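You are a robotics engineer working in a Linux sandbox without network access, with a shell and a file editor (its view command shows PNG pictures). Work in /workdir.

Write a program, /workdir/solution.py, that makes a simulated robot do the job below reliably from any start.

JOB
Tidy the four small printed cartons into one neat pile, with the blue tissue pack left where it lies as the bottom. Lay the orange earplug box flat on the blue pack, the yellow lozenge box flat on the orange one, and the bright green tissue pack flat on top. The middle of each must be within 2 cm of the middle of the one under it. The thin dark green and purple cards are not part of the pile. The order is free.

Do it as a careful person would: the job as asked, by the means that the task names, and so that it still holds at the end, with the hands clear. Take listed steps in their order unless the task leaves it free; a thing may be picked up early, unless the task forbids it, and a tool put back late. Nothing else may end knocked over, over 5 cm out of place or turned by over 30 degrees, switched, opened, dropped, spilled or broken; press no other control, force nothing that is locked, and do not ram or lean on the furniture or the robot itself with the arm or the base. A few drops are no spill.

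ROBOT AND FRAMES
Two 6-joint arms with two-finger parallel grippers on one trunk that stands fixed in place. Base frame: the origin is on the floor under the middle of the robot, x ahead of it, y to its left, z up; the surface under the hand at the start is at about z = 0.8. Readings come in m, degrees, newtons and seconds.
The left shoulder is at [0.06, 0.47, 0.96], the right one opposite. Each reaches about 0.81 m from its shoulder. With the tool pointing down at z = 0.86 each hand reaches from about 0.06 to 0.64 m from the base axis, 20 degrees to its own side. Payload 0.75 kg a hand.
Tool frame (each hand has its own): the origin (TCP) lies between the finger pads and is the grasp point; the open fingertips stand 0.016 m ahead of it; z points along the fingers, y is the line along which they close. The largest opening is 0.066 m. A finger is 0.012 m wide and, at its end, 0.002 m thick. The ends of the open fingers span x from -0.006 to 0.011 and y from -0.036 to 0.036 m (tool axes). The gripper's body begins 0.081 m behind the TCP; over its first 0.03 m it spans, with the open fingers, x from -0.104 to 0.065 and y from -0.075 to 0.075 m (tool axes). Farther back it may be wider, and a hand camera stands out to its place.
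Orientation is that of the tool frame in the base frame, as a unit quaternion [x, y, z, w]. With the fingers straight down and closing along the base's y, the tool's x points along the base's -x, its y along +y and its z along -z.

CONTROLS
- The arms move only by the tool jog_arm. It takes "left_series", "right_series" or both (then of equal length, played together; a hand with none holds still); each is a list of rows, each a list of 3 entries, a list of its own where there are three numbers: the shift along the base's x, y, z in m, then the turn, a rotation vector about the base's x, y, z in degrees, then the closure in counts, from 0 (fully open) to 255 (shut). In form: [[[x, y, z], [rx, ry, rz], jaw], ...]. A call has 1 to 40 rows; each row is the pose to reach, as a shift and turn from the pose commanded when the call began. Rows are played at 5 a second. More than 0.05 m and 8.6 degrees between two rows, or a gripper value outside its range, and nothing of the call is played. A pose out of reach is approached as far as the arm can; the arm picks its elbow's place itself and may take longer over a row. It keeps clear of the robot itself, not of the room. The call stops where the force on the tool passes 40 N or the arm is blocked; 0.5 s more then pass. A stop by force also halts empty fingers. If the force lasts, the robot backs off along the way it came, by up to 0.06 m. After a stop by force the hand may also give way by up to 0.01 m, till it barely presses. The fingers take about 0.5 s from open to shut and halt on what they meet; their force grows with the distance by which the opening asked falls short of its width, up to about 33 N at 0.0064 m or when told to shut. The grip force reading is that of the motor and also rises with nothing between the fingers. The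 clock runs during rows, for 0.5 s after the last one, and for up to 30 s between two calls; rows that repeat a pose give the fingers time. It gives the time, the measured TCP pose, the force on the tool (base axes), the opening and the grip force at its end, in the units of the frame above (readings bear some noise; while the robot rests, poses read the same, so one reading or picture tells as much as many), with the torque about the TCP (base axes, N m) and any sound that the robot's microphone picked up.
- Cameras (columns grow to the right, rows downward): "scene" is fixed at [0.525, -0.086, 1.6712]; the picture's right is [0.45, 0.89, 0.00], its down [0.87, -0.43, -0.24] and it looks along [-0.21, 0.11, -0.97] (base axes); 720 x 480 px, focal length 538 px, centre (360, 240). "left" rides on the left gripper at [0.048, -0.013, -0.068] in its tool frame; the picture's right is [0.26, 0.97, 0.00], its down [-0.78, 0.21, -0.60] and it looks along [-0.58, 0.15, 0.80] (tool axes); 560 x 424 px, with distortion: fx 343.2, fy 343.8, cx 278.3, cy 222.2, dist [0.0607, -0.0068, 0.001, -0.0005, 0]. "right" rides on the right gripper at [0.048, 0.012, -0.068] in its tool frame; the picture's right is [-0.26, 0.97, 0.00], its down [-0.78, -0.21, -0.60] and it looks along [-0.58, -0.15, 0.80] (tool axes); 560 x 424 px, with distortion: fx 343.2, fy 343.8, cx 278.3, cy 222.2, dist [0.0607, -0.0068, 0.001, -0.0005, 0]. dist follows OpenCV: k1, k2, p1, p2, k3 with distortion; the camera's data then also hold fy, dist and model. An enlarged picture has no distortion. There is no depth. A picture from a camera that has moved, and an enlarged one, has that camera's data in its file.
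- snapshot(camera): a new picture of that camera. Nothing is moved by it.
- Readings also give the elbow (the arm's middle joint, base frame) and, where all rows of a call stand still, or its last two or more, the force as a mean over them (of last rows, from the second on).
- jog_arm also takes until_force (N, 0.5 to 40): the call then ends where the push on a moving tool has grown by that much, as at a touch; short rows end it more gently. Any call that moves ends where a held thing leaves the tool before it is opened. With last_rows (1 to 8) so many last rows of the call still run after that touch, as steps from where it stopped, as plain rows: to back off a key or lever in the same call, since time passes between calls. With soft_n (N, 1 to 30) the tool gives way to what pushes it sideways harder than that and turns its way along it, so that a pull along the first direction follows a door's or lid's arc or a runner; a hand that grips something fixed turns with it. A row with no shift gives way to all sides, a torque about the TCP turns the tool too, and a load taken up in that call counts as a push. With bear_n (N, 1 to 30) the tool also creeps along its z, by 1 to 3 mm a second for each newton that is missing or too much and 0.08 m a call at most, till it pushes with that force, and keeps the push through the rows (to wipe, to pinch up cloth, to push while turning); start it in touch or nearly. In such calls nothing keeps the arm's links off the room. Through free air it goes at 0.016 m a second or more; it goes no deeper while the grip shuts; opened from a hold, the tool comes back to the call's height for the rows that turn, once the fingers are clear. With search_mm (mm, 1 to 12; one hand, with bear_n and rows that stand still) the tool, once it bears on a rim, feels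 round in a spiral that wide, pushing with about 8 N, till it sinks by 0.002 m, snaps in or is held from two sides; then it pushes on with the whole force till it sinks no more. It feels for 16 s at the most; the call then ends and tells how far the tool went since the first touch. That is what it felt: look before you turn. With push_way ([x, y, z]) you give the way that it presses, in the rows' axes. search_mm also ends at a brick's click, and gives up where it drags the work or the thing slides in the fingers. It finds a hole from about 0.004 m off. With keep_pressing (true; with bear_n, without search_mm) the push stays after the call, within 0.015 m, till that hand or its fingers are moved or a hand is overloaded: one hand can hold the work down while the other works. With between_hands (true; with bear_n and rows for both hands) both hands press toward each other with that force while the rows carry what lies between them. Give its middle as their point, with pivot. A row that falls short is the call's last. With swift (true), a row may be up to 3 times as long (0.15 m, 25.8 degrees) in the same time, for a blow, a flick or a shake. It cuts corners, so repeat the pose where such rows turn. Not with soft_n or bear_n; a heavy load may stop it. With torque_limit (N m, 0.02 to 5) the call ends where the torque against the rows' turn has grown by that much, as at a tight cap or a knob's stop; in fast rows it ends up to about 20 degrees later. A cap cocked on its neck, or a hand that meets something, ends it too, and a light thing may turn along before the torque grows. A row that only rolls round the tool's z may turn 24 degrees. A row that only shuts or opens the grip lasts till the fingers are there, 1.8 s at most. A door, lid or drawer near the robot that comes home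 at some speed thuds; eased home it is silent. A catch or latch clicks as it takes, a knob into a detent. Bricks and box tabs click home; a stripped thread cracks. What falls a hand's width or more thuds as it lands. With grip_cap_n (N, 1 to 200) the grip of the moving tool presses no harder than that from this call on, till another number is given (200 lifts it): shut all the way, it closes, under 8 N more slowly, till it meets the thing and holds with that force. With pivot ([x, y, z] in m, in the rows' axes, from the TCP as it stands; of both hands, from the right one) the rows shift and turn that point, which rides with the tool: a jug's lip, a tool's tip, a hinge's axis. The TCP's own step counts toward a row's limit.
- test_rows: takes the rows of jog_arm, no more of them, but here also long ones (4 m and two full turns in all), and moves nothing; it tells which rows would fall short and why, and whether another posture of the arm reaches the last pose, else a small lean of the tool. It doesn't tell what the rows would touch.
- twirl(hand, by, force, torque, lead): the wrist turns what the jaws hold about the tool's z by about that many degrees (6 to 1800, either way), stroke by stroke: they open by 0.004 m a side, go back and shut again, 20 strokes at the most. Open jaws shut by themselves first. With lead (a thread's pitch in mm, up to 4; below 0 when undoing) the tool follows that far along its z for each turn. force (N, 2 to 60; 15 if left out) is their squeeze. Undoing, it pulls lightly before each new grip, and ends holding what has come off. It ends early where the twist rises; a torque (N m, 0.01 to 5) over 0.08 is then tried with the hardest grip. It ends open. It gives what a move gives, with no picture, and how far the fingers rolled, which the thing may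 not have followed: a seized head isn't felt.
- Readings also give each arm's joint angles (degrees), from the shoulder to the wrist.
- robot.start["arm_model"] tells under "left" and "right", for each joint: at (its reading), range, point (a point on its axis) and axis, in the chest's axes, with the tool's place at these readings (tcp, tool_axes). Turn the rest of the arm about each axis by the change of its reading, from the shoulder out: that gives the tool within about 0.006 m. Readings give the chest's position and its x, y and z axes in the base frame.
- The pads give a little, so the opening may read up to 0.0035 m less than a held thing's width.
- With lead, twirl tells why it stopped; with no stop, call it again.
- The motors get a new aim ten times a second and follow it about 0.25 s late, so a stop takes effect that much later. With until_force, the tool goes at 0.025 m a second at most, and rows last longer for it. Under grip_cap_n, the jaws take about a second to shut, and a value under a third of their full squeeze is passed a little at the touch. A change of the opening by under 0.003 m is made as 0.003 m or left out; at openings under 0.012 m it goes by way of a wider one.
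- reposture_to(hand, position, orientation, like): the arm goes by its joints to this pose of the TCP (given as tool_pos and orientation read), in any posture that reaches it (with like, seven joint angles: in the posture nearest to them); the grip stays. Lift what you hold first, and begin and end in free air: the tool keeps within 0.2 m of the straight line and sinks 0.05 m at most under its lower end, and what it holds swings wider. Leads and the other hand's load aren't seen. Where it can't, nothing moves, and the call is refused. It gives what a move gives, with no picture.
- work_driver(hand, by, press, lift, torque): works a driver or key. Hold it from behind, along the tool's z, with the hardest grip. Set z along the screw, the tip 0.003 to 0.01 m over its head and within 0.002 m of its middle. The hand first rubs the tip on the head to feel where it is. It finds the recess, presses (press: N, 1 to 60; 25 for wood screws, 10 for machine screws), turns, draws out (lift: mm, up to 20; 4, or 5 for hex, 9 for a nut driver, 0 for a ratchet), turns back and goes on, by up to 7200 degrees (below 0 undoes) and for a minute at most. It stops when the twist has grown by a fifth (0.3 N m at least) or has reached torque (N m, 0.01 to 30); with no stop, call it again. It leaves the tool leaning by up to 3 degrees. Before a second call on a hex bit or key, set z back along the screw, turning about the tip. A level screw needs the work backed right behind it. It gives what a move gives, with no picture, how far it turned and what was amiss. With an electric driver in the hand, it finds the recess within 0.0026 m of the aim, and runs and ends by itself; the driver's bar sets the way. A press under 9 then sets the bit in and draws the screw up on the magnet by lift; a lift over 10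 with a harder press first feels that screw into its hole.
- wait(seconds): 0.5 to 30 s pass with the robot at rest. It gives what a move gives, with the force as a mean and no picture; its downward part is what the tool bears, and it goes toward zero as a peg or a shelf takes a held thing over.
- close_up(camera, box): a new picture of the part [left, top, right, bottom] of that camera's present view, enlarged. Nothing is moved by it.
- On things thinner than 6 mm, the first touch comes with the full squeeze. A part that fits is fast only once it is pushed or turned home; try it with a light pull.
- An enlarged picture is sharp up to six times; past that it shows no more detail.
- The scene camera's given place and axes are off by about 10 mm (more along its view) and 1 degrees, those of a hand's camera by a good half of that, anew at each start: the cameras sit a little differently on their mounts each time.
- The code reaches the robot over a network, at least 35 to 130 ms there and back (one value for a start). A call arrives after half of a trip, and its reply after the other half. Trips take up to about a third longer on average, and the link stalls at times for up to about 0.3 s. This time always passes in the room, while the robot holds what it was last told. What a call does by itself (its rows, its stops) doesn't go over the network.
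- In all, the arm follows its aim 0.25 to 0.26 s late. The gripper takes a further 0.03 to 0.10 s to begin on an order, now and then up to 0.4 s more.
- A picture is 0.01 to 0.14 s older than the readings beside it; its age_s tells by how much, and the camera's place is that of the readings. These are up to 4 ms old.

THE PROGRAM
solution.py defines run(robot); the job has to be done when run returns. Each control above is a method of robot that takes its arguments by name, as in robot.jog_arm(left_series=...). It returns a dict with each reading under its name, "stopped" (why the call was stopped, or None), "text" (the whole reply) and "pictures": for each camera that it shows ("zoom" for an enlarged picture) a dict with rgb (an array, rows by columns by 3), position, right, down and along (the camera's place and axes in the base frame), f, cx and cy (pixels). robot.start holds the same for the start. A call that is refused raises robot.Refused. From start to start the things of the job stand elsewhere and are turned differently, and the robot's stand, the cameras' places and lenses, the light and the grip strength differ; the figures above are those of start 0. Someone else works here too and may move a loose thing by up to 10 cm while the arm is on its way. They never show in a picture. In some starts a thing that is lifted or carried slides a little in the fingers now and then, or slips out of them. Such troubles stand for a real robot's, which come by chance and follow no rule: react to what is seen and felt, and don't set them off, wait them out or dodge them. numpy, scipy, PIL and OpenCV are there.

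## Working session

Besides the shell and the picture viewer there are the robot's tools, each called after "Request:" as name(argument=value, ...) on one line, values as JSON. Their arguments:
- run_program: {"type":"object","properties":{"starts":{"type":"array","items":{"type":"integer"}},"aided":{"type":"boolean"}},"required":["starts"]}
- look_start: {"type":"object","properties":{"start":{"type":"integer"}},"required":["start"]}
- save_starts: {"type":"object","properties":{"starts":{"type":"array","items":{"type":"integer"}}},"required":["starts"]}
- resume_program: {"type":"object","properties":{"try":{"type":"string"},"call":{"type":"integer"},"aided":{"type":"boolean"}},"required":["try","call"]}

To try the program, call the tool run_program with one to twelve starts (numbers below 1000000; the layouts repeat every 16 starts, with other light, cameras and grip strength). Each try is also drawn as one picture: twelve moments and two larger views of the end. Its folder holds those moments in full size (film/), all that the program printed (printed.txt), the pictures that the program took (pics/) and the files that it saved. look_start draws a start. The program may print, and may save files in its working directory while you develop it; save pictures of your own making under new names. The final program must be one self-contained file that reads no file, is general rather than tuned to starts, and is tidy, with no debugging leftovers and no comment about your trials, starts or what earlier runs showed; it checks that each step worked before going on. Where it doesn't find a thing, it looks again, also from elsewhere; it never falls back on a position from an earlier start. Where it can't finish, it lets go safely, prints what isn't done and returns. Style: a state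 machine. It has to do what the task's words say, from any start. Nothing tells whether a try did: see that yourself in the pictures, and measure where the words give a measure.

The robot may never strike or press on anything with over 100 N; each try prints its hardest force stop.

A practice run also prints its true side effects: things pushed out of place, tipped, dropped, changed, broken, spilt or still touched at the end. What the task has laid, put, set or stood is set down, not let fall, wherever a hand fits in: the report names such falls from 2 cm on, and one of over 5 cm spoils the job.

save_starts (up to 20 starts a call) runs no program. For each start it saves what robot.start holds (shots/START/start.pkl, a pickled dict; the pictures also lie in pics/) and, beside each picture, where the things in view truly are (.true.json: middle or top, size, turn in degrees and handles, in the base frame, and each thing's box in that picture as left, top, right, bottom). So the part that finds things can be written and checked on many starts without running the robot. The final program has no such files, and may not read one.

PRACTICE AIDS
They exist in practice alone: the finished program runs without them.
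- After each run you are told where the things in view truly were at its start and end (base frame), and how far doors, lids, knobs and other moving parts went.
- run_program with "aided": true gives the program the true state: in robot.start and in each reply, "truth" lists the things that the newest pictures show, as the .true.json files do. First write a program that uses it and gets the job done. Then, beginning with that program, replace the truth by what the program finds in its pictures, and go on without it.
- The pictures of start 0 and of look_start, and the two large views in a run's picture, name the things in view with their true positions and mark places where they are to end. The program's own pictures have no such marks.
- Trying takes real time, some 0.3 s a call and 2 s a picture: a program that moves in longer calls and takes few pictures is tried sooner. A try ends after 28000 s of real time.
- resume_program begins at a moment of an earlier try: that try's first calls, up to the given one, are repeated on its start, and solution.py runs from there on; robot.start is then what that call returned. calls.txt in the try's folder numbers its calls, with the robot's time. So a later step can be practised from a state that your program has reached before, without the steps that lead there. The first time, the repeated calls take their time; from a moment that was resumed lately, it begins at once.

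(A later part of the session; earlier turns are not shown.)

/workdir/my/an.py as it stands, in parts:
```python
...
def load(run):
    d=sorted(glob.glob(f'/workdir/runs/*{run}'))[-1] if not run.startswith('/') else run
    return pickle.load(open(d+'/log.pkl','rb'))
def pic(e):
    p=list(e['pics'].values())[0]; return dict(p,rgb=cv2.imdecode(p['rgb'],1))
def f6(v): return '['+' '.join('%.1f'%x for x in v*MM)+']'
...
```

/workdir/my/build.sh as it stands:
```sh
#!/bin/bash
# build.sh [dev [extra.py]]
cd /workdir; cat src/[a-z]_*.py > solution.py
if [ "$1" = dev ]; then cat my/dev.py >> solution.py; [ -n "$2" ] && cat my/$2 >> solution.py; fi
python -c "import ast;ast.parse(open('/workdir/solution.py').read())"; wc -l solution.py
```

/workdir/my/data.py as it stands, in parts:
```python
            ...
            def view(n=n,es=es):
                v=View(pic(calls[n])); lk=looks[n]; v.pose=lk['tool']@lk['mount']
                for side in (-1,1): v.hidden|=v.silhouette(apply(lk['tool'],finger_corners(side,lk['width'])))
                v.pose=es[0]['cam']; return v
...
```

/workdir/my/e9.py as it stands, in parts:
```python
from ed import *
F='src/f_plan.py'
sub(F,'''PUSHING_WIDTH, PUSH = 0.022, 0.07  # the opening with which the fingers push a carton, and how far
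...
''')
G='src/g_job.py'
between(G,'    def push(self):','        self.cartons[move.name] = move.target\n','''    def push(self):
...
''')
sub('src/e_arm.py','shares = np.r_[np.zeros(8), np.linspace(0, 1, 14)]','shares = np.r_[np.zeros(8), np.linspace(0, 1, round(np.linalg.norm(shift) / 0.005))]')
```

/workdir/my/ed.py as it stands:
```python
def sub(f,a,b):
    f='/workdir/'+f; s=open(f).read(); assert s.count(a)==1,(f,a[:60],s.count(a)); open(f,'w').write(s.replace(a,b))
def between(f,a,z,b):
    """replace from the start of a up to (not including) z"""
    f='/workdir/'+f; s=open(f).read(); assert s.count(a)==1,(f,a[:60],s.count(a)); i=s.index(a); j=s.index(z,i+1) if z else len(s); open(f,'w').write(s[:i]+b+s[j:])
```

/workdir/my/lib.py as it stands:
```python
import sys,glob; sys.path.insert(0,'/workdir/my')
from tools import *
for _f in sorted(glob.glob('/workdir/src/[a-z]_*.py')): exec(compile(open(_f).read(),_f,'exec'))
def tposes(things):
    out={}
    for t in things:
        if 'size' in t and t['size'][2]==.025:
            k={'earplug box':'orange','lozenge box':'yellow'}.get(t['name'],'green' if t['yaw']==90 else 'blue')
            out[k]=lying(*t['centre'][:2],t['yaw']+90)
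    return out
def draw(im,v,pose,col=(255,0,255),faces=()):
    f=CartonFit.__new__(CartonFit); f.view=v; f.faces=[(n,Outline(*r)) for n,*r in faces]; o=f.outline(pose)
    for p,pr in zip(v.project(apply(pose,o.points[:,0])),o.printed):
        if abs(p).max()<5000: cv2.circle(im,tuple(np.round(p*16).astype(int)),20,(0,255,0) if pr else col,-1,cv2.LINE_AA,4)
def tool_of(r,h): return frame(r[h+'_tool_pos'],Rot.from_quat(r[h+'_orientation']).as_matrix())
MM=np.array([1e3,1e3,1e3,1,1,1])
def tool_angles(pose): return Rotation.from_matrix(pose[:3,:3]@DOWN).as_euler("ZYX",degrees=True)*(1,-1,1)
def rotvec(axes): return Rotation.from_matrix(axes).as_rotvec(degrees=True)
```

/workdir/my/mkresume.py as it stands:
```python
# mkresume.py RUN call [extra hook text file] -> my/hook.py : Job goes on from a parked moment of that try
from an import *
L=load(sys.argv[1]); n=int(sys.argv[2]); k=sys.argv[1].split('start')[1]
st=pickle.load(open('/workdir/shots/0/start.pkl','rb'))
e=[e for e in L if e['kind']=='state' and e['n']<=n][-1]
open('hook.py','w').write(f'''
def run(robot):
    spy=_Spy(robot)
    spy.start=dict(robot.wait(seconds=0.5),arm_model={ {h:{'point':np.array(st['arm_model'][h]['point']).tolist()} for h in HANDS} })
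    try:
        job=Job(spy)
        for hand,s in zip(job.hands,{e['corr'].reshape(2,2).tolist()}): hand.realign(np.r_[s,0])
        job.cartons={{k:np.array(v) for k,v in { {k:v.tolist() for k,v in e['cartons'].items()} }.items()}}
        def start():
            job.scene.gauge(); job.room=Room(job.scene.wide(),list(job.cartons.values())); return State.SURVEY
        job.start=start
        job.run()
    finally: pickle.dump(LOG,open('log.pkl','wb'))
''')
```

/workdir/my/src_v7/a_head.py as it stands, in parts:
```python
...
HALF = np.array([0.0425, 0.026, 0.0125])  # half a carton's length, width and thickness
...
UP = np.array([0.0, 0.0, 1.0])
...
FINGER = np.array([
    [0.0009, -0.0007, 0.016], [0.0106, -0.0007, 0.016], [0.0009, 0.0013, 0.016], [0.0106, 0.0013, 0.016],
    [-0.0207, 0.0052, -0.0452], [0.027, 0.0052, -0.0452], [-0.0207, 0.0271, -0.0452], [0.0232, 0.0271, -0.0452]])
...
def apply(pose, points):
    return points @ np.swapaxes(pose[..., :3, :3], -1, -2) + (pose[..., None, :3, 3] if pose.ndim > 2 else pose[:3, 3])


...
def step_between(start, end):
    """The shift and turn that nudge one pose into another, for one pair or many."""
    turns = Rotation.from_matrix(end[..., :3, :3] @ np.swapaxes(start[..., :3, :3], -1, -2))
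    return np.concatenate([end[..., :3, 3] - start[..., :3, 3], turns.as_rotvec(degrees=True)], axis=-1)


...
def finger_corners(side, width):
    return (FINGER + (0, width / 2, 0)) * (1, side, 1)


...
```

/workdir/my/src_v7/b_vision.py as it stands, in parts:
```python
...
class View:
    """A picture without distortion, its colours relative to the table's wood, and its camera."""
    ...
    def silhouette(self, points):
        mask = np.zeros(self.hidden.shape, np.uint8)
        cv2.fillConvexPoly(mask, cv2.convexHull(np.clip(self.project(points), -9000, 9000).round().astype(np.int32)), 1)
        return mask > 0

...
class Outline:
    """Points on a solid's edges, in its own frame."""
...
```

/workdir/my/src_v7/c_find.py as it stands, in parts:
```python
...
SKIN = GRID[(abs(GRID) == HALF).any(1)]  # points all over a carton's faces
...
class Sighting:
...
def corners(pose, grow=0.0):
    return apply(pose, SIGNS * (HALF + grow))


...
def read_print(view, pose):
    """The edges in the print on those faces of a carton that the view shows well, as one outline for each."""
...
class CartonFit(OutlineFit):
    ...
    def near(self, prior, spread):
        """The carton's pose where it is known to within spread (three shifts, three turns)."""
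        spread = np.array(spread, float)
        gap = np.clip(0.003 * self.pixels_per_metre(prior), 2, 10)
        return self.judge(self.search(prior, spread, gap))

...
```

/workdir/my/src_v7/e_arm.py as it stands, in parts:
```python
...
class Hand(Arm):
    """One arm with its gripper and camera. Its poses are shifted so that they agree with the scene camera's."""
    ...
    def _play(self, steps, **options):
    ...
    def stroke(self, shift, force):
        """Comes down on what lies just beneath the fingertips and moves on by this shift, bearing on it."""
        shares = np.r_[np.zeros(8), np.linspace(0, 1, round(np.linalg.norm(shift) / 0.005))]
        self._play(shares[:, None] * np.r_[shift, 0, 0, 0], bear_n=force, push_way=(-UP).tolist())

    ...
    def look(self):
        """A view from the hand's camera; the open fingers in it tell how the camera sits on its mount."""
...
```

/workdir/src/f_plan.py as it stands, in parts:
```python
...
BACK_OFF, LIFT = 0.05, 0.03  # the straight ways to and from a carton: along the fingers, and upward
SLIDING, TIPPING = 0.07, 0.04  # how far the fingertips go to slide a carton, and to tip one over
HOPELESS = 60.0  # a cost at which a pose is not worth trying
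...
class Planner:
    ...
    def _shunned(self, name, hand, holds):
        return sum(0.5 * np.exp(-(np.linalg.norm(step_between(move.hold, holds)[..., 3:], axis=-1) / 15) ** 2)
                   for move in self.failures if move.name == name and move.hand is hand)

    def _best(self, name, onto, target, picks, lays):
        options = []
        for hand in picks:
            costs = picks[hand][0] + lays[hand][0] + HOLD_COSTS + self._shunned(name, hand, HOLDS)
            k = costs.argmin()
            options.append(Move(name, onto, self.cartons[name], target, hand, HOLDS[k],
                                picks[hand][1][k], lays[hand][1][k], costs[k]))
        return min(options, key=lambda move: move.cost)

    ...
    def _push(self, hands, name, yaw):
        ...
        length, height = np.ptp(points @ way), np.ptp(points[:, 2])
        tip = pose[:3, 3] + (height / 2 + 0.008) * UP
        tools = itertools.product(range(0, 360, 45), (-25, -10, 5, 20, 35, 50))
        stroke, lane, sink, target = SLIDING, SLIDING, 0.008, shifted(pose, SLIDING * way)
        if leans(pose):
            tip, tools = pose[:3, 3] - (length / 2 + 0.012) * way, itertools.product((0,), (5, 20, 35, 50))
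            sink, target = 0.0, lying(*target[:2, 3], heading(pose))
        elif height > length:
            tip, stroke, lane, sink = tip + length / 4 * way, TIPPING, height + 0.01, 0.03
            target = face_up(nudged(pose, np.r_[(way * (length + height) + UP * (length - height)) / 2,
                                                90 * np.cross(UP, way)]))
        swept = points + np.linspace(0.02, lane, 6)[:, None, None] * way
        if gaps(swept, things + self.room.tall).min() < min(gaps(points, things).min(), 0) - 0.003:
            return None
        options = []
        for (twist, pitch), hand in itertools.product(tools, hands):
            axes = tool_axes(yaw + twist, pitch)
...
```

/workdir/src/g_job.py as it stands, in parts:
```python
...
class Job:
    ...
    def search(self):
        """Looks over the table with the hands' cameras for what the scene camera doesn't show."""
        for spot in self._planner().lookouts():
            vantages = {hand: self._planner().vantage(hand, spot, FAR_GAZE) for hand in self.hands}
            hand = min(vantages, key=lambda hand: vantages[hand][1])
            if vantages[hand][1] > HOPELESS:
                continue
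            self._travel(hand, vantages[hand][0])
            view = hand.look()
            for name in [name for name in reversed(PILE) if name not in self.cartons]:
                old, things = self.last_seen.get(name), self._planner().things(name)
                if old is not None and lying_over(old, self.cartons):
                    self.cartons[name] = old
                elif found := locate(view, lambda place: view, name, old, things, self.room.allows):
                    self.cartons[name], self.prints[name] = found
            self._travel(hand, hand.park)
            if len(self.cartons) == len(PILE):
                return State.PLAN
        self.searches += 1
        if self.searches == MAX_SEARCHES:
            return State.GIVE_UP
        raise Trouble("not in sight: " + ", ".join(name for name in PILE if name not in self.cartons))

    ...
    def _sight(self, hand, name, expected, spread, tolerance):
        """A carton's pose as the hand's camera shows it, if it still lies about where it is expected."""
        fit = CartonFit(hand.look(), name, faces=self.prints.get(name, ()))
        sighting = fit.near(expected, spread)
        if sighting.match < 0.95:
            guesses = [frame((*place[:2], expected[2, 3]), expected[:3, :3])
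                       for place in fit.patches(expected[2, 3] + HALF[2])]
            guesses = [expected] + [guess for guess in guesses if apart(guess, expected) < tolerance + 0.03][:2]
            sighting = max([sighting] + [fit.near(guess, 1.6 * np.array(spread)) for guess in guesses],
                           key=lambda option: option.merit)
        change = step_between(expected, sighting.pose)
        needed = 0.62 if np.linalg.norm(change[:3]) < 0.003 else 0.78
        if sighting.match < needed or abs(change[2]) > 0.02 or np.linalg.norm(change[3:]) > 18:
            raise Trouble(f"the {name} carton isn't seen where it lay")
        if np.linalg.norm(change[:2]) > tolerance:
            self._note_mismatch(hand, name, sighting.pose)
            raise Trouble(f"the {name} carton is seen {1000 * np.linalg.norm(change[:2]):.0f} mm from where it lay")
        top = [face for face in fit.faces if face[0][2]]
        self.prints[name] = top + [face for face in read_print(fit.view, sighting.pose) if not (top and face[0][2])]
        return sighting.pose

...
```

```bash
cd /workdir; cat src/c_find.py
```

```text
# ---------------------------------------------------------------- finding things

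FLAT = 6.0  # degrees of tilt up to which a carton counts as lying flat
TUMBLES = ([np.eye(3), turn("x", 90), turn("y", 90)]  # flat, on a long side, on an end, and leaning
           + [turn(axis, side * lean) for axis in "xy" for side in (-1, 1) for lean in (22, 40, 60)])
UNMOVED = (0.001, 0.001, 0.001, 1, 0.5, 1)  # how a held carton's pose may change: shifts and turns in the tool frame
IN_FINGERS = (0.006, 0.002, 0.006, 1.5, 6, 1.5)
GRID = np.array(list(itertools.product(*(np.linspace(-half, half, round(half / 0.002)) for half in HALF))))
SKIN = GRID[(abs(GRID) == HALF).any(1)]  # points all over a carton's faces


@dataclass
class Sighting:
    pose: np.ndarray
    seen: float  # the share of the outline that is in sight
    support: float  # how well the outline lies on edges
    ridges: float  # how well the edges between its faces do
    printed: float  # how well the carton's print, where it is known, lies on the picture
    fill: float  # how well the carton's colour fills the outline
    cover: float  # the share of that colour nearby that lies within the outline

    @property
    def merit(self):
        return (self.support * min(1.0, 0.6 + self.seen / 2) + 0.4 * self.ridges + self.printed
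                + 0.3 * self.fill + 0.6 * self.cover)

    @property
    def match(self):
        return self.support + self.printed - max(0.0, 0.85 - self.cover) if self.seen > 0.25 else 0.0

    @property
    def sound(self):
        """Whether outline and colour alone make it sure."""
        least_fill = -0.1 if tilt(self.pose) < FLAT else 0.4  # glare may whiten a level top
        return self.seen > 0.55 and self.cover > 0.8 and self.support > 0.55 and self.fill > least_fill


def corners(pose, grow=0.0):
    return apply(pose, SIGNS * (HALF + grow))


def height_of(pose):
    """How far the carton's middle lies above its lowest corner."""
    return abs(pose[2, :3]) @ HALF


def level_of(pose):
    """How many cartons lie beneath this one."""
    return round((pose[2, 3] - height_of(pose) - TABLE) / THICKNESS)


def leans(pose):
    return FLAT < tilt(pose) < 90 - FLAT


def overlap(one, other):
    """Whether the ground plans of two cartons share more than a sliver."""
    angles = np.radians(np.arange(180))
    first, second = (corners(pose)[:, :2] @ np.array([np.cos(angles), np.sin(angles)]) for pose in (one, other))
    return np.minimum(first.max(0) - second.min(0), second.max(0) - first.min(0)).min() > 0.005


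def lying_over(pose, cartons):
    """The poses of those cartons that cover this one."""
    return [other for other in cartons.values() if other[2, 3] > pose[2, 3] + 0.006 and overlap(other, pose)]


def come_to_rest(pose, things):
    """The nearest pose in which a carton at this place would lie still on the table and these level boxes."""
    along = np.cross(pose[:3, :3].T[abs(pose[2, :3]).argmin()], UP)
    axes = np.array([along, np.cross(along, UP)]) / np.linalg.norm(along)
    tips = np.array(list(itertools.product(range(-3, 4), repeat=2))) @ axes
    for degrees in (3, 3, 3, 1, 0.3):
        poses = nudged(pose, np.c_[0 * tips, degrees * tips])
        points = apply(poses, SKIN)
        ground = np.full(points.shape[:-1], TABLE)
        for thing, half in things:
            over = (abs(apply(np.linalg.inv(thing), points)[..., :2]) < half[:2] - 0.003).all(-1)
            ground[over] = np.maximum(ground[over], thing[2, 3] + half[2])
        poses[:, 2, 3] += (ground - points[..., 2]).max(1)
        pose = poses[poses[:, 2, 3].argmin()]
    return pose


def face_up(pose):
    return pose if pose[2, 2] >= 0 else pose @ frame(axes=turn("x", 180))


def read_print(view, pose):
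    """The edges in the print on those faces of a carton that the view shows well, as one outline for each."""
    faces = []
    for axis, side in itertools.product(range(3), (-1, 1)):
        normal, (first, second) = side * np.eye(3)[axis], np.delete(np.eye(3), axis, 0)
        sight = apply(np.linalg.inv(pose), view.eye) - normal * HALF
        if sight @ normal < 0.3 * np.linalg.norm(sight):
            continue
        cell = np.clip(1.6 * np.linalg.norm(sight) / view.f, 0.0003, 0.0005)
        u, v = np.meshgrid(*(np.arange(0.001 - HALF @ way, HALF @ way - 0.001, cell) for way in (first, second)))
        points = normal * HALF + u[..., None] * first + v[..., None] * second
        pixels = view.project(apply(pose, points)).astype(np.float32)
        face = cv2.remap(np.where(view.hidden[..., None], np.nan, view.features), pixels[..., 0], pixels[..., 1],
                         cv2.INTER_LINEAR, borderMode=cv2.BORDER_CONSTANT, borderValue=(np.nan,) * 3)
        slopes = np.nan_to_num(np.stack(np.gradient(cv2.GaussianBlur(face, (7, 7), 1.4), axis=(1, 0)), axis=2))
        ways, strengths, changes = np.linalg.svd(slopes, full_matrices=False)
        strength = np.pad((strengths[..., 0] - strengths[..., 1])[3:-3, 3:-3], 3)
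        peaks = (strength == cv2.dilate(strength, np.ones((7, 7)))) & (strength > 0.012)
        across = ways[peaks][:, :, 0] @ (first, second) * cell
        if peaks.any():
            faces.append((normal, Outline(np.stack([points[peaks], points[peaks] + np.cross(normal, across)], axis=1),
                                          points[peaks] + across, np.zeros(peaks.sum(), bool), changes[peaks][:, 0])))
    return faces


class CartonFit(OutlineFit):
    def __init__(self, view, name, covered=(), faces=()):
        """covered lists the corners of solids that stand before the carton; faces is its print, where known."""
        self.faces = faces
        self.likeness, self.own = view.likeness(name), view.colour(name) > 0.5
        arms = cv2.morphologyEx(view.grey().astype(np.uint8), cv2.MORPH_OPEN, np.ones((7, 7))) > 0
        self.hidden = view.hidden | arms
        for solid in covered:
            self.hidden |= cv2.dilate(view.silhouette(solid).astype(np.uint8), np.ones((5, 5))) > 0
        super().__init__(view, self.likeness, self.hidden)

    def outline(self, pose):
        eye = (self.view.eye - pose[:3, 3]) @ pose[:3, :3]
        points, rim = [], []
        for axis, count in enumerate((14, 10, 4)):
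            for corner in SIGNS[SIGNS[:, axis] < 0]:
                facing = np.delete(corner * eye > HALF, axis).sum()
                if facing:
                    points.append(edge_points(corner * HALF, corner * HALF + 2 * HALF * np.eye(3)[axis], count))
                    rim += [facing == 1] * count
        prints = [face for normal, face in self.faces if (eye - normal * HALF) @ normal > 0.2 * np.linalg.norm(eye)]
        return Outline.join([Outline(np.vstack(points), np.zeros((len(rim), 3)), np.array(rim))] + prints)

    def cover(self, pose, any_shade=False):
        """The share of the carton's colour nearby that lies within the outline; by default, only of its shades."""
        within, nearby = (self.view.silhouette(corners(pose, grow)) & self.own & ~self.hidden
                          for grow in (0.002, 0.015))
        shades = np.clip(self.view.features[..., 1:] / 0.1 + 20, 0, 39).astype(int) @ (40, 1)
        counts = np.bincount(shades[within], minlength=1600)
        spilt = (any_shade | (counts[shades[nearby & ~within]] > 0.02 * within.sum())).sum()
        return 1 - spilt / (spilt + within.sum() + (0.012 * self.pixels_per_metre(pose)) ** 2)

    def judge(self, pose):
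        inside = self.view.silhouette(corners(pose)) & ~self.hidden
        return Sighting(pose, *self.quality(pose), self.likeness[inside].mean() if inside.any() else -1.0,
                        self.cover(pose))

    def pixels_per_metre(self, pose):
        return self.view.f / np.linalg.norm(pose[:3, 3] - self.view.eye)

    def near(self, prior, spread):
        """The carton's pose where it is known to within spread (three shifts, three turns)."""
        spread = np.array(spread, float)
        gap = np.clip(0.003 * self.pixels_per_metre(prior), 2, 10)
        return self.judge(self.search(prior, spread, gap))

    def patches(self, height):
        """The places, at this height, of the carton-sized patches of its colour, the largest first."""
        mask = cv2.morphologyEx((self.own & ~self.hidden).astype(np.uint8), cv2.MORPH_CLOSE, np.ones((5, 5)))
        mask = cv2.morphologyEx(mask, cv2.MORPH_OPEN, np.ones((3, 3)))
        _, _, stats, middles = cv2.connectedComponentsWithStats(mask)
        places = self.view.on_level(middles[1:], height)
        areas = stats[1:, cv2.CC_STAT_AREA] * (np.linalg.norm(places - self.view.eye, axis=1) / self.view.f) ** 2
        return [places[k] for k in np.argsort(-areas) if 0.0006 < areas[k] < 0.009]

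    def around(self, place, floor, rest):
        """The best pose near a place for a carton that is tipped in this way, on a floor of this height."""
        span = np.arange(-0.024, 0.025, 0.004)
        steps = np.array([(x, y, 0, 0, 0, 0) for x in span for y in span])
        middle = floor + height_of(frame(axes=rest))
        place = self.view.on_level(self.view.project(place)[None], middle + 0.005)[0]
        gap = max(2.0, 0.0035 * self.pixels_per_metre(frame(place)))
        starts = []
        for yaw in range(0, 180, 10):
            pose = frame((*place[:2], middle), turn("z", yaw) @ rest)
            rating = self.rate(pose, steps, gap)
            starts.append((rating.max(), nudged(pose, steps[rating.argmax()])))
        starts.sort(key=lambda entry: -entry[0])
        spread = np.array([0.02, 0.02, 0.002, 0.1, 0.1, 20])
        return max((self.judge(self.refine(pose, pose, spread, gap)) for _, pose in starts[:3]), key=lambda s: s.merit)

    def guesses(self, floor, allowed, hints=()):
        """The poses in which the carton may be lying flat on a floor of this height, the likeliest first."""
        places = list(filter(allowed, self.patches(floor + THICKNESS)))[:4]
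        places += [hint for hint in filter(allowed, hints)
                   if all(np.linalg.norm(hint - place) > 0.025 for place in places)]
        sightings = sorted((self.around(place, floor, np.eye(3)) for place in places),
                           key=lambda sighting: -sighting.merit)
        return [sighting.pose for sighting in sightings if sighting.fill > -0.7]

    def at_rest(self, pose, things):
        """The best fit near a pose among those in which the carton would lie still."""
        gap = max(2.0, 0.002 * self.pixels_per_metre(pose))
        for _ in range(3):
            rested = come_to_rest(pose, things)
            rested[:3, 3] = self.view.on_level(self.view.project(pose[:3, 3])[None], rested[2, 3])[0]
            loose = 1.5 if leans(rested) else 0.02
            pose = self.refine(rested, rested, np.array([0.004, 0.004, 0.001 * loose, loose, loose, 3]), gap)
        return self.judge(face_up(pose))


class HeldFit(CartonFit):
    """A carton between the fingers. What lies behind it changes on the way, so its print counts more than its edges."""

    EDGES = 0.3

    def outline(self, pose):
        outline = super().outline(pose)
        outline.weight[~outline.printed] *= self.EDGES
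        return outline

    def track(self, pose, down):
        """The carton's pose in the tool frame, given the last one; it has slid only if the picture says so."""
        sightings = [self.near(pose, UNMOVED)]
        sightings += [self.near(shifted(pose, sink * down), IN_FINGERS) for sink in (0, 0.012, 0.024)]
        scores = np.array([seen.printed + self.EDGES * seen.support for seen in sightings]) + (0.05, 0, 0, 0)
        return sightings[scores.argmax()].pose if scores.max() > 0.4 else pose


def locate(view, closer, name, old, things, allowed):
    """The pose and print of a carton in plain view, or None. closer views a place better; old is the last pose."""
    floor, hints = (TABLE, []) if old is None else (TABLE + level_of(old) * THICKNESS, [old[:3, 3]])
    for guess in CartonFit(view, name).guesses(floor, allowed, hints)[:2]:
        place = guess[:3, 3]
        fit = CartonFit(closer(place), name)
        best = fit.at_rest(guess, things)
        if tilt(best.pose) > FLAT or not best.sound or best.support < 0.72:
            tops = [thing[2, 3] + half[2] for thing, half in things if apart(thing, guess) < 0.05]
            options = [fit.around(place, height, np.eye(3)) for height in np.unique(np.round([TABLE, floor] + tops, 3))]
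            options += [fit.at_rest(fit.around(place, TABLE, rest).pose, things) for rest in TUMBLES]
            best = max([best] + options, key=lambda option: option.merit + 0.08 * (tilt(option.pose) < FLAT))
        if best.sound:
            return best.pose, read_print(fit.view, best.pose)
    return None
```

```bash
cd /workdir/my; python an.py 028_start217 pic 108 123 262; python - <<'E'
from an import *
L=load('028_start217')
for e in L:
    if e['kind']=='call' and e['n'] in (8,19,22,23,31,101) : print(e['n'],e['name'],[(t['name'][:4],t.get('middle'),t.get('turn')) for t in e['truth']])
print([e for e in L if e['kind']=='call' and e['n']==22][0]['truth'][:1])
E
```

```text
8 close_up [('earp', None, None), ('tiss', None, None), ('loze', None, None), ('tiss', None, None)]
19 snapshot [('earp', None, None), ('tiss', None, None), ('loze', None, None), ('tiss', None, None)]
22 jog_arm [('earp', None, None), ('tiss', None, None), ('loze', None, None), ('tiss', None, None)]
23 jog_arm [('earp', None, None), ('tiss', None, None), ('loze', None, None), ('tiss', None, None)]
31 close_up [('earp', None, None), ('tiss', None, None), ('loze', None, None), ('tiss', None, None)]
101 close_up []
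[{'name': 'earplug box', 'centre': [0.481, 0.056, 0.837], 'size': [0.052, 0.085, 0.025], 'yaw': 29.0, 'tilt': 0, 'foot_top_z': [0.825, 0.85]}]Traceback (most recent call last):
  File "/workdir/my/an.py", line 35, in <module>
    if a and a[0]=='pic': overlays(L,[int(x) for x in a[1:]])
                          ~~~~~~~~^^^^^^^^^^^^^^^^^^^^^^^^^^^
  File "/workdir/my/an.py", line 25, in overlays
    v=View(pic(c)); im=gam(v.rgb.clip(0,255),.8).copy()
           ~~~^^^
  File "/workdir/my/an.py", line 7, in pic
    p=list(e['pics'].values())[0]; return dict(p,rgb=cv2.imdecode(p['rgb'],1))
      ~~~~~~~~~~~~~~~~~~~~~~~~^^^
IndexError: list index out of range
```

View /workdir/my/a.png

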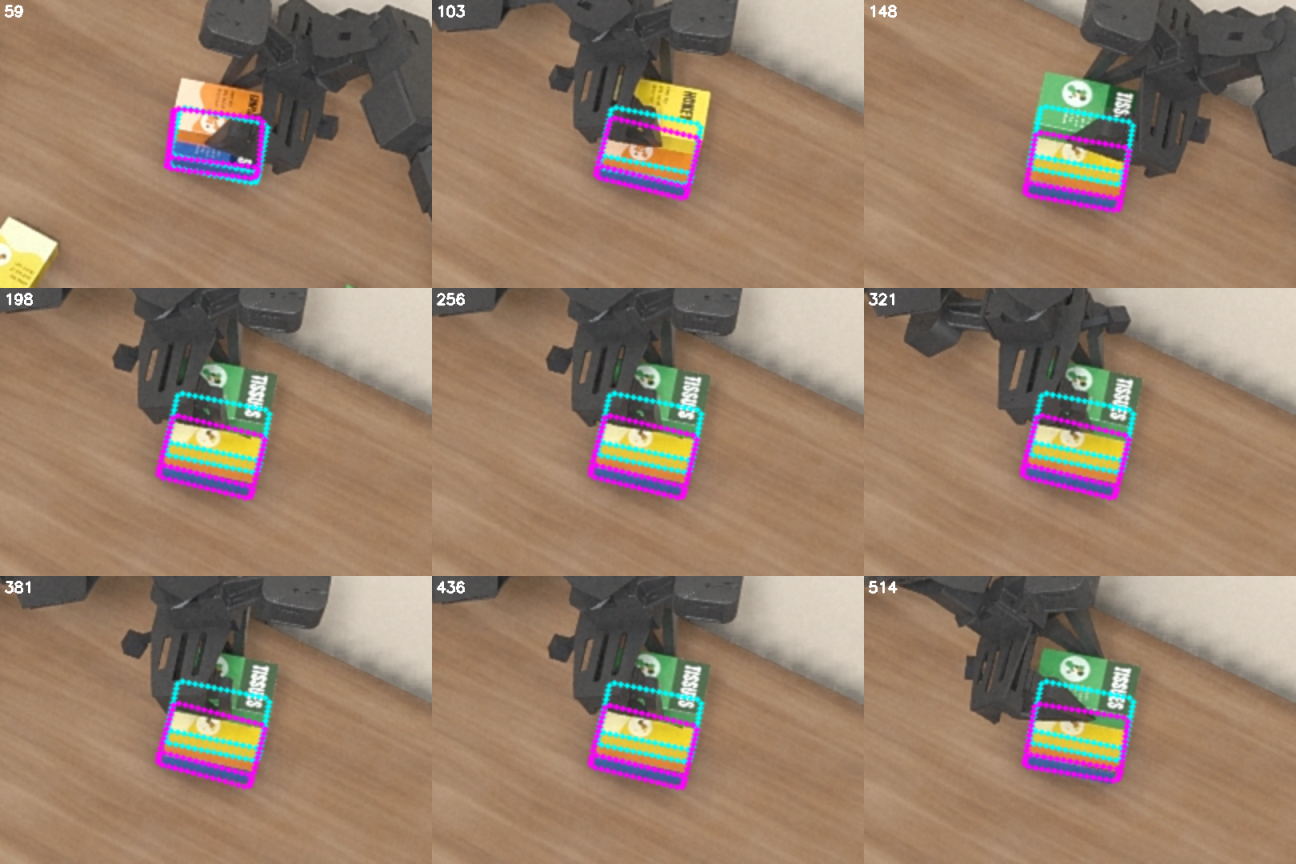

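```bash
cd /workdir/my; python an.py 028_start217 256 275 look | cut -c1-120; python an.py 028_start217 pic 108 123 19 && python - <<'E'
from an import *
L=load('028_start217')
for e in L:
    if e['kind']=='call' and e['n'] in (8,19,21,22,23,31,45,46,69,70,92,93,100,108) : print(e['n'],e['name'],[(t['name'][:4],t.get('centre'),t.get('yaw'),t.get('tilt')) for t in e['truth'] if t['name'][:4] in('loze','earp')])
E
```

```text
261 approa  look l ms 0.90 (0.526 0.068 0.910 h-16 t10.0)
266 approa  look l ms 0.90 (0.535 0.069 0.892 h-16 t10.0)
268 approa  look l ms 0.90 (0.535 0.068 0.872 h-16 t9.9)
8 close_up [('earp', [0.481, 0.056, 0.837], 29.0, 0), ('loze', [0.527, 0.072, 0.826], -70.0, 90)]
19 snapshot [('earp', [0.481, 0.056, 0.837], 29.0, 0), ('loze', [0.527, 0.072, 0.826], -70.0, 90)]
21 jog_arm [('earp', [0.481, 0.056, 0.837], 29.0, 0), ('loze', [0.527, 0.072, 0.826], -70.0, 90)]
22 jog_arm [('earp', [0.481, 0.056, 0.837], 29.0, 0), ('loze', [0.528, 0.07, 0.826], 19.0, 90)]
23 jog_arm [('earp', [0.481, 0.056, 0.837], 29.0, 0), ('loze', [0.528, 0.07, 0.826], 19.0, 90)]
31 close_up [('earp', [0.481, 0.056, 0.837], 29.0, 0), ('loze', [0.528, 0.07, 0.826], 19.0, 90)]
45 jog_arm [('earp', [0.481, 0.056, 0.837], 29.0, 0), ('loze', [0.529, 0.069, 0.826], 26.0, 90)]
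46 jog_arm [('earp', [0.481, 0.056, 0.837], 29.0, 0), ('loze', [0.529, 0.069, 0.826], 26.0, 90)]
69 jog_arm [('earp', [0.481, 0.056, 0.837], 29.0, 0), ('loze', [0.529, 0.069, 0.826], -177.0, 90)]
70 jog_arm [('earp', [0.481, 0.056, 0.837], 29.0, 0), ('loze', [0.529, 0.069, 0.826], -177.0, 90)]
92 jog_arm []
93 jog_arm []
100 snapshot []
108 snapshot []
```

View /workdir/my/a.png

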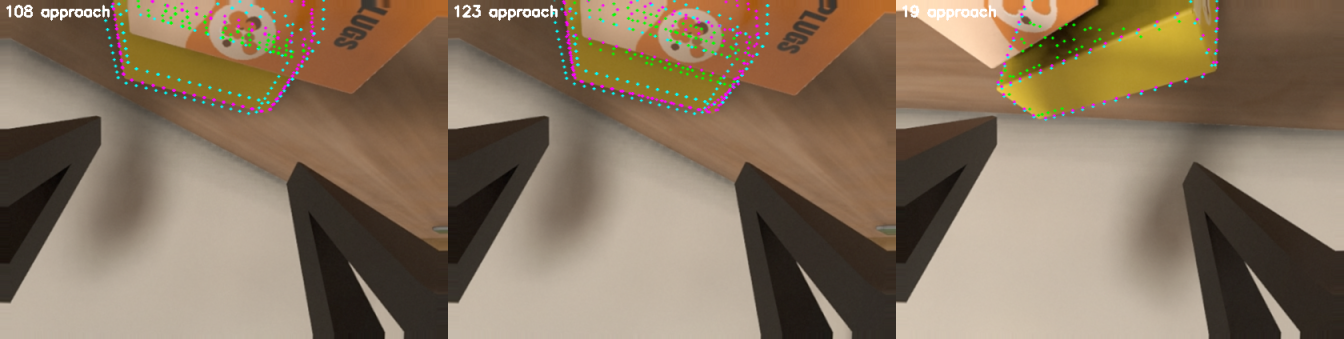

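```bash
cd /workdir/my; python - <<'E'
from ed import *
between('src/f_plan.py','''        return sum(0.5 * np.exp(''','''    def _best(''','''        """A cost that grows with the square of how often a hold like each of these has failed."""
        return 0.5 * sum(np.exp(-(np.linalg.norm(step_between(move.hold, holds)[..., 3:], axis=-1) / 15) ** 2)
                         for move in self.failures if move.name == name and move.hand is hand) ** 2

''')
sub('src/g_job.py','''        fit = CartonFit(hand.look(), name, faces=self.prints.get(name, ()))
''','''        view = hand.look()
        covered = [corners(pose) for other, pose in self.cartons.items()
                   if other != name and hides(pose, self.cartons[name], view.eye)]
        fit = CartonFit(view, name, covered, self.prints.get(name, ()))
''')
sub('src/g_job.py','''read_print(fit.view, sighting.pose) if not''','''read_print(view, sighting.pose) if not''')
sub('src/c_find.py','''def come_to_rest(''','''def hides(one, other, eye):
    """Whether one carton stands in the way of the view from this place to another one."""
    rays = apply(np.linalg.inv(one), np.linspace(apply(other, SKIN[::5]), eye, 40))
    return (abs(rays) < HALF - 0.003).all(-1).any(0).mean() > 0.15


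def come_to_rest(''')
E
./build.sh; cat lib.py | head -20; grep -n "def quality" -A22 ../src/b_vision.py; grep -n "def silhouette" -A10 ../src/b_vision.py
```

```text
1621 solution.py
import sys,glob; sys.path.insert(0,'/workdir/my')
from tools import *
for _f in sorted(glob.glob('/workdir/src/[a-z]_*.py')): exec(compile(open(_f).read(),_f,'exec'))
def tposes(things):
    out={}
    for t in things:
        if 'size' in t and t['size'][2]==.025:
            k={'earplug box':'orange','lozenge box':'yellow'}.get(t['name'],'green' if t['yaw']==90 else 'blue')
            out[k]=lying(*t['centre'][:2],t['yaw']+90)
    return out
def draw(im,v,pose,col=(255,0,255),faces=()):
    f=CartonFit.__new__(CartonFit); f.view=v; f.faces=[(n,Outline(*r)) for n,*r in faces]; o=f.outline(pose)
    for p,pr in zip(v.project(apply(pose,o.points[:,0])),o.printed):
        if abs(p).max()<5000: cv2.circle(im,tuple(np.round(p*16).astype(int)),20,(0,255,0) if pr else col,-1,cv2.LINE_AA,4)
def tool_of(r,h): return frame(r[h+'_tool_pos'],Rot.from_quat(r[h+'_orientation']).as_matrix())
MM=np.array([1e3,1e3,1e3,1,1,1])
def tool_angles(pose): return Rotation.from_matrix(pose[:3,:3]@DOWN).as_euler("ZYX",degrees=True)*(1,-1,1)
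def rotvec(axes): return Rotation.from_matrix(axes).as_rotvec(degrees=True)
172:    def quality(self, pose):
173-        """The share of the rim that is seen, and the mean support of the rim, of the inner edges and of the print."""
174-        outline = self.outline(pose)
175-        support = self._support(outline, *self._trace(outline, pose), 1.5)
176-        rim, ridges, printed = (support[part & ~np.isnan(support)]
177-                                for part in (outline.rim, ~outline.rim & ~outline.printed, outline.printed))
178-        return (len(rim) / outline.rim.sum(),
179-                padded_mean(rim, 0.0, 1), padded_mean(ridges, 0.4, 6), padded_mean(printed, 0.2, 20))
180-
181-    def search(self, prior, spread, gap, tries=4):
182-        """The best fit from many nudges of the prior."""
183-        random = np.random.default_rng(0)
184-        steps = np.vstack([np.zeros(6), random.normal(size=(1500, 6)) * spread * (1, 1, 1, 0.6, 0.6, 1)])
185-        steps = steps[np.argsort(-self.rate(prior, steps, gap))[:40]]
186-        for scale in (0.35, 0.15):
187-            steps = np.vstack([steps, np.repeat(steps, 20, axis=0) + random.normal(size=(800, 6)) * spread * scale])
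188-            rating = self.rate(prior, steps, gap * (0.4 + scale)).reshape(-1)
189-            families = np.c_[rating[:40], rating[40:].reshape(40, 20)]
190-            best = families.argmax(1)
191-            pick = np.where(best == 0, np.arange(40), 40 + 20 * np.arange(40) + best - 1)
192-            steps = steps[pick[np.argsort(-families.max(1))]]
193-        fits = [self.refine(nudged(prior, step), prior, spread, gap * 0.7)
194-                for step in np.r_[steps[:tries], np.zeros((1, 6))]]
59:    def silhouette(self, points):
60-        mask = np.zeros(self.hidden.shape, np.uint8)
61-        cv2.fillConvexPoly(mask, cv2.convexHull(np.clip(self.project(points), -9000, 9000).round().astype(np.int32)), 1)
62-        return mask > 0
63-
64-    def hue_near(self, middle, reach):
65-        return ramp(abs((self.hue - middle + 180) % 360 - 180), reach + 4, reach - 4)
66-
67-    def colour(self, name):
68-        """How surely each pixel has this carton's colour, from 0 to 1."""
69-        if name == "orange":
```

```bash
cd /workdir/my; python - <<'E'
from ed import *
between('src/g_job.py','''        covered = [corners(pose) for other''','''        sighting = fit.near(expected, spread)''','''        for other, pose in self.cartons.items():
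            if other != name and hides(pose, self.cartons[name], view.eye):
                view.hidden |= view.silhouette(corners(pose, 0.003))
        fit = CartonFit(view, name, faces=self.prints.get(name, ()))
''')
E
cat > t17.py <<'E'
# logged first looks in which another carton hides the wanted one: match without and with the mask
from an import *
from multiprocessing import Pool
def one(run):
    L=load(run); out=[]; cartons=None; seen=set(); n=0
    for i,e in enumerate(L):
        if e['kind']=='state': cartons=e['cartons']
        if e['kind']=='near' and e['state'] in('approach','sight_base','align') and e['n'] not in seen:
            seen.add(e['n']); name=e['name']; n+=1
            hid=[o for o,p in cartons.items() if o!=name and hides(p,cartons[name],e['cam'][:3,3])]
            if not hid: continue
            c=[x for x in L if x['n']==e['n'] and x['kind']=='call'][0]; lk=[x for x in L if x['n']==e['n'] and x['kind']=='look'][0]
            v=View(pic(c)); v.pose=e['cam']
            for side in(-1,1): v.hidden|=v.silhouette(apply(lk['tool'],finger_corners(side,lk['width'])))
            for o in hid: v.hidden|=v.silhouette(corners(cartons[o],.003))
            s=CartonFit(v,name,faces=[(k,Outline(*r)) for k,*r in e['faces']]).near(e['prior'],e['spread'])
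            old=Sighting(*[e[k] for k in('pose','seen','support','ridges','printed','fill','cover')])
            out.append(f"{run} {e['n']} {name} by {hid} old m{old.match:.2f} seen{old.seen:.2f} {f6(step_between(e['prior'],old.pose))} new m{s.match:.2f} seen{s.seen:.2f} {f6(step_between(e['prior'],s.pose))}")
    return n,out
import os
runs=[r for r in sorted(os.listdir('../runs')) if r[:3] in('024','025','026','028')]
with Pool(4) as p:
    R=p.map(one,runs)
print(sum(n for n,_ in R),'looks'); [print(l) for _,o in R for l in o]
E
timeout 550 python t17.py | cut -c1-200
```

```text
916 looks
025_start1018 211 yellow by ['orange'] old m0.77 seen0.77 [-2.5 -1.9 1.4 0.2 1.7 0.1] new m1.04 seen0.52 [-2.1 -1.8 1.3 0.2 1.5 0.1]
025_start1018 213 yellow by ['orange'] old m0.79 seen0.75 [-0.2 0.8 -0.4 -0.1 0.5 0.3] new m1.05 seen0.54 [-0.6 0.8 -0.3 -0.1 0.7 0.2]
026_start217 277 yellow by ['orange'] old m0.98 seen0.61 [-1.3 -1.9 -0.9 -0.7 -1.0 -1.0] new m1.13 seen0.43 [-2.0 -1.9 -0.4 -0.7 -0.7 -1.2]
026_start217 280 yellow by ['orange'] old m0.93 seen0.71 [0.8 -0.1 -0.4 -0.1 -1.5 -0.4] new m1.20 seen0.46 [-0.7 -0.2 0.4 -0.1 -0.4 -0.2]
026_start217 282 yellow by ['orange'] old m0.77 seen0.73 [-1.9 -0.4 0.3 -0.0 1.0 -0.2] new m1.14 seen0.41 [-1.6 -0.4 0.0 -0.1 0.4 -1.0]
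026_start217 302 yellow by ['orange'] old m0.98 seen0.61 [-0.4 -1.7 -1.2 -0.4 -1.9 -1.0] new m1.13 seen0.43 [-1.9 -1.8 -0.2 -0.8 -0.7 -1.1]
026_start217 305 yellow by ['orange'] old m0.85 seen0.73 [-0.8 -0.5 0.2 -0.1 -0.5 -0.5] new m1.24 seen0.45 [-1.3 -0.7 0.4 -0.4 -0.1 -0.6]
026_start217 308 yellow by ['orange'] old m0.79 seen0.71 [-0.7 0.3 -0.4 -0.2 0.4 -0.2] new m1.11 seen0.45 [-1.2 0.3 -0.2 -0.1 0.5 -0.4]
026_start217 328 yellow by ['orange'] old m0.96 seen0.73 [0.9 -0.6 -0.6 0.2 -2.2 -0.4] new m1.17 seen0.50 [-1.1 -0.7 0.3 -0.2 -0.3 -0.4]
026_start217 330 yellow by ['orange'] old m0.81 seen0.73 [-1.5 -0.0 0.1 -0.1 0.8 -0.5] new m1.09 seen0.45 [-2.0 -0.1 0.4 -0.3 1.2 -0.8]
026_start217 352 yellow by ['orange'] old m0.91 seen0.71 [-0.7 -0.6 0.5 -0.5 -0.3 -0.4] new m1.20 seen0.48 [-0.7 -0.6 0.5 -0.5 -0.4 -0.4]
026_start217 354 yellow by ['orange'] old m0.82 seen0.71 [0.0 0.2 -0.3 0.3 -0.2 -0.1] new m1.05 seen0.48 [-0.9 0.1 0.1 0.1 0.3 -0.3]
026_start217 375 yellow by ['orange'] old m0.89 seen0.73 [-0.2 -0.4 -0.0 -0.2 -0.8 -0.6] new m1.14 seen0.50 [-1.0 -0.5 0.4 -0.4 -0.0 -0.6]
026_start217 377 yellow by ['orange'] old m0.83 seen0.71 [-0.5 -0.1 -0.3 0.1 -0.0 -0.1] new m1.05 seen0.48 [-1.2 -0.1 0.0 -0.1 0.7 -0.2]
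026_start217 400 yellow by ['orange'] old m1.01 seen0.71 [-0.6 -0.6 0.1 -0.2 -0.7 -0.6] new m1.16 seen0.52 [-1.1 -0.6 0.4 -0.4 -0.2 -0.6]
026_start217 403 yellow by ['orange'] old m0.90 seen0.71 [-0.9 0.3 -0.1 0.1 0.4 -0.1] new m1.10 seen0.48 [-1.3 0.3 0.2 0.0 0.6 -0.2]
026_start217 426 yellow by ['orange'] old m0.89 seen0.71 [-1.1 0.1 -0.3 -0.1 0.8 -0.2] new m1.06 seen0.52 [-1.3 0.1 -0.1 -0.1 0.6 -0.4]
026_start217 673 yellow by ['orange'] old m0.85 seen0.91 [0.7 0.6 -0.4 -1.0 1.9 -0.3] new m1.31 seen0.43 [-0.3 0.4 -0.4 -0.3 0.5 0.0]
028_start217 17 yellow by ['orange'] old m1.01 seen0.59 [0.4 -0.2 -0.7 -0.7 -0.7 -0.8] new m1.09 seen0.45 [-0.8 -0.3 -0.0 -0.7 0.0 -1.0]
028_start217 19 yellow by ['orange'] old m0.99 seen0.61 [-0.6 0.2 -0.5 -0.3 -0.2 -0.4] new m1.06 seen0.43 [-1.4 0.1 -0.1 -0.3 0.2 -0.6]
028_start217 39 yellow by ['orange'] old m1.05 seen0.57 [0.4 -0.2 -0.7 -0.6 -0.7 -0.8] new m1.08 seen0.43 [-0.4 -0.2 -0.3 -0.5 -0.3 -0.9]
028_start217 41 yellow by ['orange'] old m1.01 seen0.59 [-0.7 0.3 -0.5 0.0 -0.3 -0.3] new m1.08 seen0.45 [-1.5 0.2 -0.1 -0.1 0.0 -0.6]
028_start217 108 yellow by ['orange'] old m0.76 seen0.64 [5.7 0.8 2.2 1.7 -4.6 0.2] new m1.13 seen0.50 [6.6 1.5 2.6 -0.6 -1.4 -0.6]
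028_start217 123 yellow by ['orange'] old m0.72 seen0.68 [6.2 1.2 2.3 0.0 -2.2 -0.5] new m1.13 seen0.50 [6.4 1.4 2.4 -0.7 -1.2 -0.7]
028_start217 139 yellow by ['orange'] old m0.68 seen0.71 [6.5 1.6 2.6 -1.0 -0.8 -0.7] new m1.13 seen0.50 [6.4 1.5 2.6 -0.6 -1.3 -0.7]
028_start217 154 yellow by ['orange'] old m0.74 seen0.66 [6.7 1.4 2.6 -0.8 -1.1 -0.7] new m1.13 seen0.50 [6.6 1.4 2.6 -0.6 -1.3 -0.6]
028_start217 169 yellow by ['orange'] old m0.70 seen0.68 [6.2 1.5 2.5 -0.5 -1.4 -0.7] new m1.13 seen0.50 [6.2 1.5 2.6 -0.6 -1.3 -0.7]
028_start217 184 yellow by ['orange'] old m0.71 seen0.68 [6.8 1.6 2.7 -1.5 -0.0 -0.9] new m1.13 seen0.50 [6.5 1.4 2.6 -0.7 -1.3 -0.6]
028_start217 199 yellow by ['orange'] old m0.70 seen0.68 [6.6 1.4 2.7 -0.6 -1.3 -0.7] new m1.13 seen0.50 [6.5 1.4 2.8 -0.6 -1.3 -0.7]
028_start217 214 yellow by ['orange'] old m0.68 seen0.73 [6.0 1.2 2.6 -1.2 -0.6 -0.8] new m1.13 seen0.52 [5.9 1.1 2.5 -0.7 -1.3 -0.7]
028_start217 230 yellow by ['orange'] old m0.73 seen0.66 [6.2 1.6 2.7 -0.6 -1.2 -0.8] new m1.13 seen0.46 [6.2 1.5 2.7 -0.5 -1.0 -0.4]
028_start217 245 yellow by ['orange'] old m0.68 seen0.70 [6.8 1.5 2.7 -1.0 -0.8 -0.8] new m1.13 seen0.50 [6.6 1.3 2.6 -0.7 -1.3 -0.7]
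```

```bash
cd /workdir/my; python mkresume.py 026_start217 269; cat >> hook.py <<'E'
def _say(tag,hand):
    t=[t for t in NOW['truth'] if t['name'][:4]=='loze']
    print(tag,'tip',(1e3*(apply(hand.pose,FINGER[:2]*(1,0,1))-hand.shift)).round(1).tolist(),NOW['F'][hand.name],t and (t[0]['centre'],t[0]['tilt'],t[0]['foot_top_z']))
def _stroke(self,shift,force):
    _say('before',self)
    self._play(np.zeros((8,6)),bear_n=force,push_way=(-UP).tolist()); _say('down',self)
    for k in range(6):
        self._play(np.array([.5,1])[:,None]*np.r_[shift/5,0,0,0],bear_n=force,push_way=(-UP).tolist()); _say(k,self)
    raise SystemExit
Hand.stroke=_stroke
_run=run
def run(robot):
    try: _run(robot)
    except SystemExit: pass
E
./build.sh dev hook.py
```

```text
1697 solution.py
```

Request:
resume_program(try="026_start217", call=269, aided=true)

```text
start 217: the program ran to its end; ended at 399 s after 30 calls; force stops 0; side effects: none; picture: runs/029_start217/film.png
truly, at the start (base frame, m): earplug box middle [0.429, -0.111, 0.812], turned 90.0 degrees; tissue pack middle [0.481, 0.059, 0.812], turned 30.0 degrees; lozenge box middle [0.48, 0.205, 0.812], turned 90.0 degrees; tissue pack middle [0.292, 0.007, 0.812], turned 90.0 degrees; calculator minus key middle [0.323, 0.279, 0.824], slid to -0.0 (shut 0.0, open 0.002); calculator plus key middle [0.291, 0.279, 0.824], slid to -0.0 (shut 0.0, open 0.002); calculator times key middle [0.355, 0.279, 0.824], slid to -0.0 (shut 0.0, open 0.002); calculator divide key middle [0.387, 0.279, 0.824], slid to -0.0 (shut 0.0, open 0.002); calculator three key middle [0.323, 0.313, 0.824], slid to -0.0 (shut 0.0, open 0.002); calculator equals key middle [0.291, 0.313, 0.824], slid to -0.0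 (shut 0.0, open 0.002); calculator six key middle [0.355, 0.313, 0.824], slid to -0.0 (shut 0.0, open 0.002); calculator nine key middle [0.387, 0.313, 0.824], slid to -0.0 (shut 0.0, open 0.002); calculator two key middle [0.323, 0.347, 0.824], slid to -0.0 (shut 0.0, open 0.002); calculator middle [0.37, 0.33, 0.811], turned -90.0 degrees; calculator zero key middle [0.291, 0.347, 0.824], slid to -0.0 (shut 0.0, open 0.002); calculator five key middle [0.355, 0.347, 0.824], slid to -0.0 (shut 0.0, open 0.002)
truly, at the end (base frame, m): earplug box middle [0.481, 0.056, 0.837], turned 29.0 degrees; tissue pack middle [0.48, 0.059, 0.812], turned 29.0 degrees; lozenge box middle [0.542, 0.077, 0.812], turned 26.0 degrees; tissue pack middle [0.292, 0.007, 0.812], turned 90.0 degrees; calculator nine key middle [0.387, 0.316, 0.824], slid to -0.0 (shut 0.0, open 0.002); calculator minus key middle [0.322, 0.282, 0.824], slid to -0.0 (shut 0.0, open 0.002); calculator middle [0.37, 0.333, 0.811], turned -90.0 degrees; calculator plus key middle [0.29, 0.282, 0.824], slid to -0.0 (shut 0.0, open 0.002); calculator equals key middle [0.291, 0.316, 0.824], slid to -0.0 (shut 0.0, open 0.002)
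truly, parts that move: calculator minus key slides from 0 (shut) to 2 (open) mm: -0 at the start, -0 to -0 on the way, -0 at the end; calculator plus key slides from 0 (shut) to 2 (open) mm: -0 at the start, -0 to -0 on the way, -0 at the end; calculator times key slides from 0 (shut) to 2 (open) mm: -0 at the start, -0 to -0 on the way, -0 at the end; calculator divide key slides from 0 (shut) to 2 (open) mm: -0 at the start, -0 to -0 on the way, -0 at the end; calculator three key slides from 0 (shut) to 2 (open) mm: -0 at the start, -0 to -0 on the way, -0 at the end; calculator equals key slides from 0 (shut) to 2 (open) mm: -0 at the start, -0 to -0 on the way, -0 at the end; calculator six key slides from 0 (shut) to 2 (open) mm: -0 at the start, -0 to -0 on the way, -0 at the end; calculator nine key slides from 0 (shut) to 2 (open) mm: -0 at the start, -0 to -0 on the way, -0 at the end
before tip [[540.3, 65.6, 866.1], [533.0, 68.3, 860.3]] [-16.   16.1   0.5] ([0.527, 0.072, 0.826], 90, [0.8, 0.852])
down tip [[543.7, 62.9, 858.6], [536.5, 65.6, 852.8]] [ 1.4 -2.1  8.6] ([0.529, 0.07, 0.826], 91, [0.8, 0.852])
0 tip [[547.4, 64.8, 858.4], [540.2, 67.4, 852.6]] [-13.1  11.3   6.3] ([0.531, 0.071, 0.827], 95, [0.8, 0.854])
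1 tip [[556.5, 69.0, 857.1], [549.3, 71.6, 851.3]] [-14.6  12.7   5.1] ([0.534, 0.072, 0.828], 102, [0.8, 0.856])
2 tip [[561.0, 72.9, 847.8], [553.7, 75.6, 842.0]] [-15.2  13.7   4.4] ([0.531, 0.071, 0.827], 96, [0.8, 0.854])
3 tip [[570.3, 77.8, 845.3], [563.0, 80.4, 839.4]] [-15.   12.8   5.7] ([0.536, 0.074, 0.828], 109, [0.8, 0.857])
4 tip [[574.6, 80.8, 836.3], [567.3, 83.5, 830.5]] [-17.6  14.2   2.8] ([0.535, 0.074, 0.828], 132, [0.8, 0.855])
5 tip [[581.6, 84.6, 830.8], [574.2, 87.3, 825.1]] [-17.6  14.1   2. ] ([0.542, 0.077, 0.812], 180, [0.8, 0.825])
```

```bash
cd /workdir/my; python - <<'E'
from ed import *
sub('src/e_arm.py','''        shares = np.r_[np.zeros(8), np.linspace(0, 1, round(np.linalg.norm(shift) / 0.005))]
''','''        shares = np.r_[np.zeros(8), np.linspace(0, 1, 24)]
''')
sub('src/f_plan.py','tip + length / 4 * way, TIPPING, height + 0.01, 0.03','tip + length / 10 * way, TIPPING, height + 0.01, 0.035')
sub('src/f_plan.py','SLIDING, TIPPING = 0.07, 0.04 ','SLIDING, TIPPING = 0.07, 0.045 ')
E
python mkresume.py 026_start217 269; ./build.sh dev hook.py
```

```text
1683 solution.py
```

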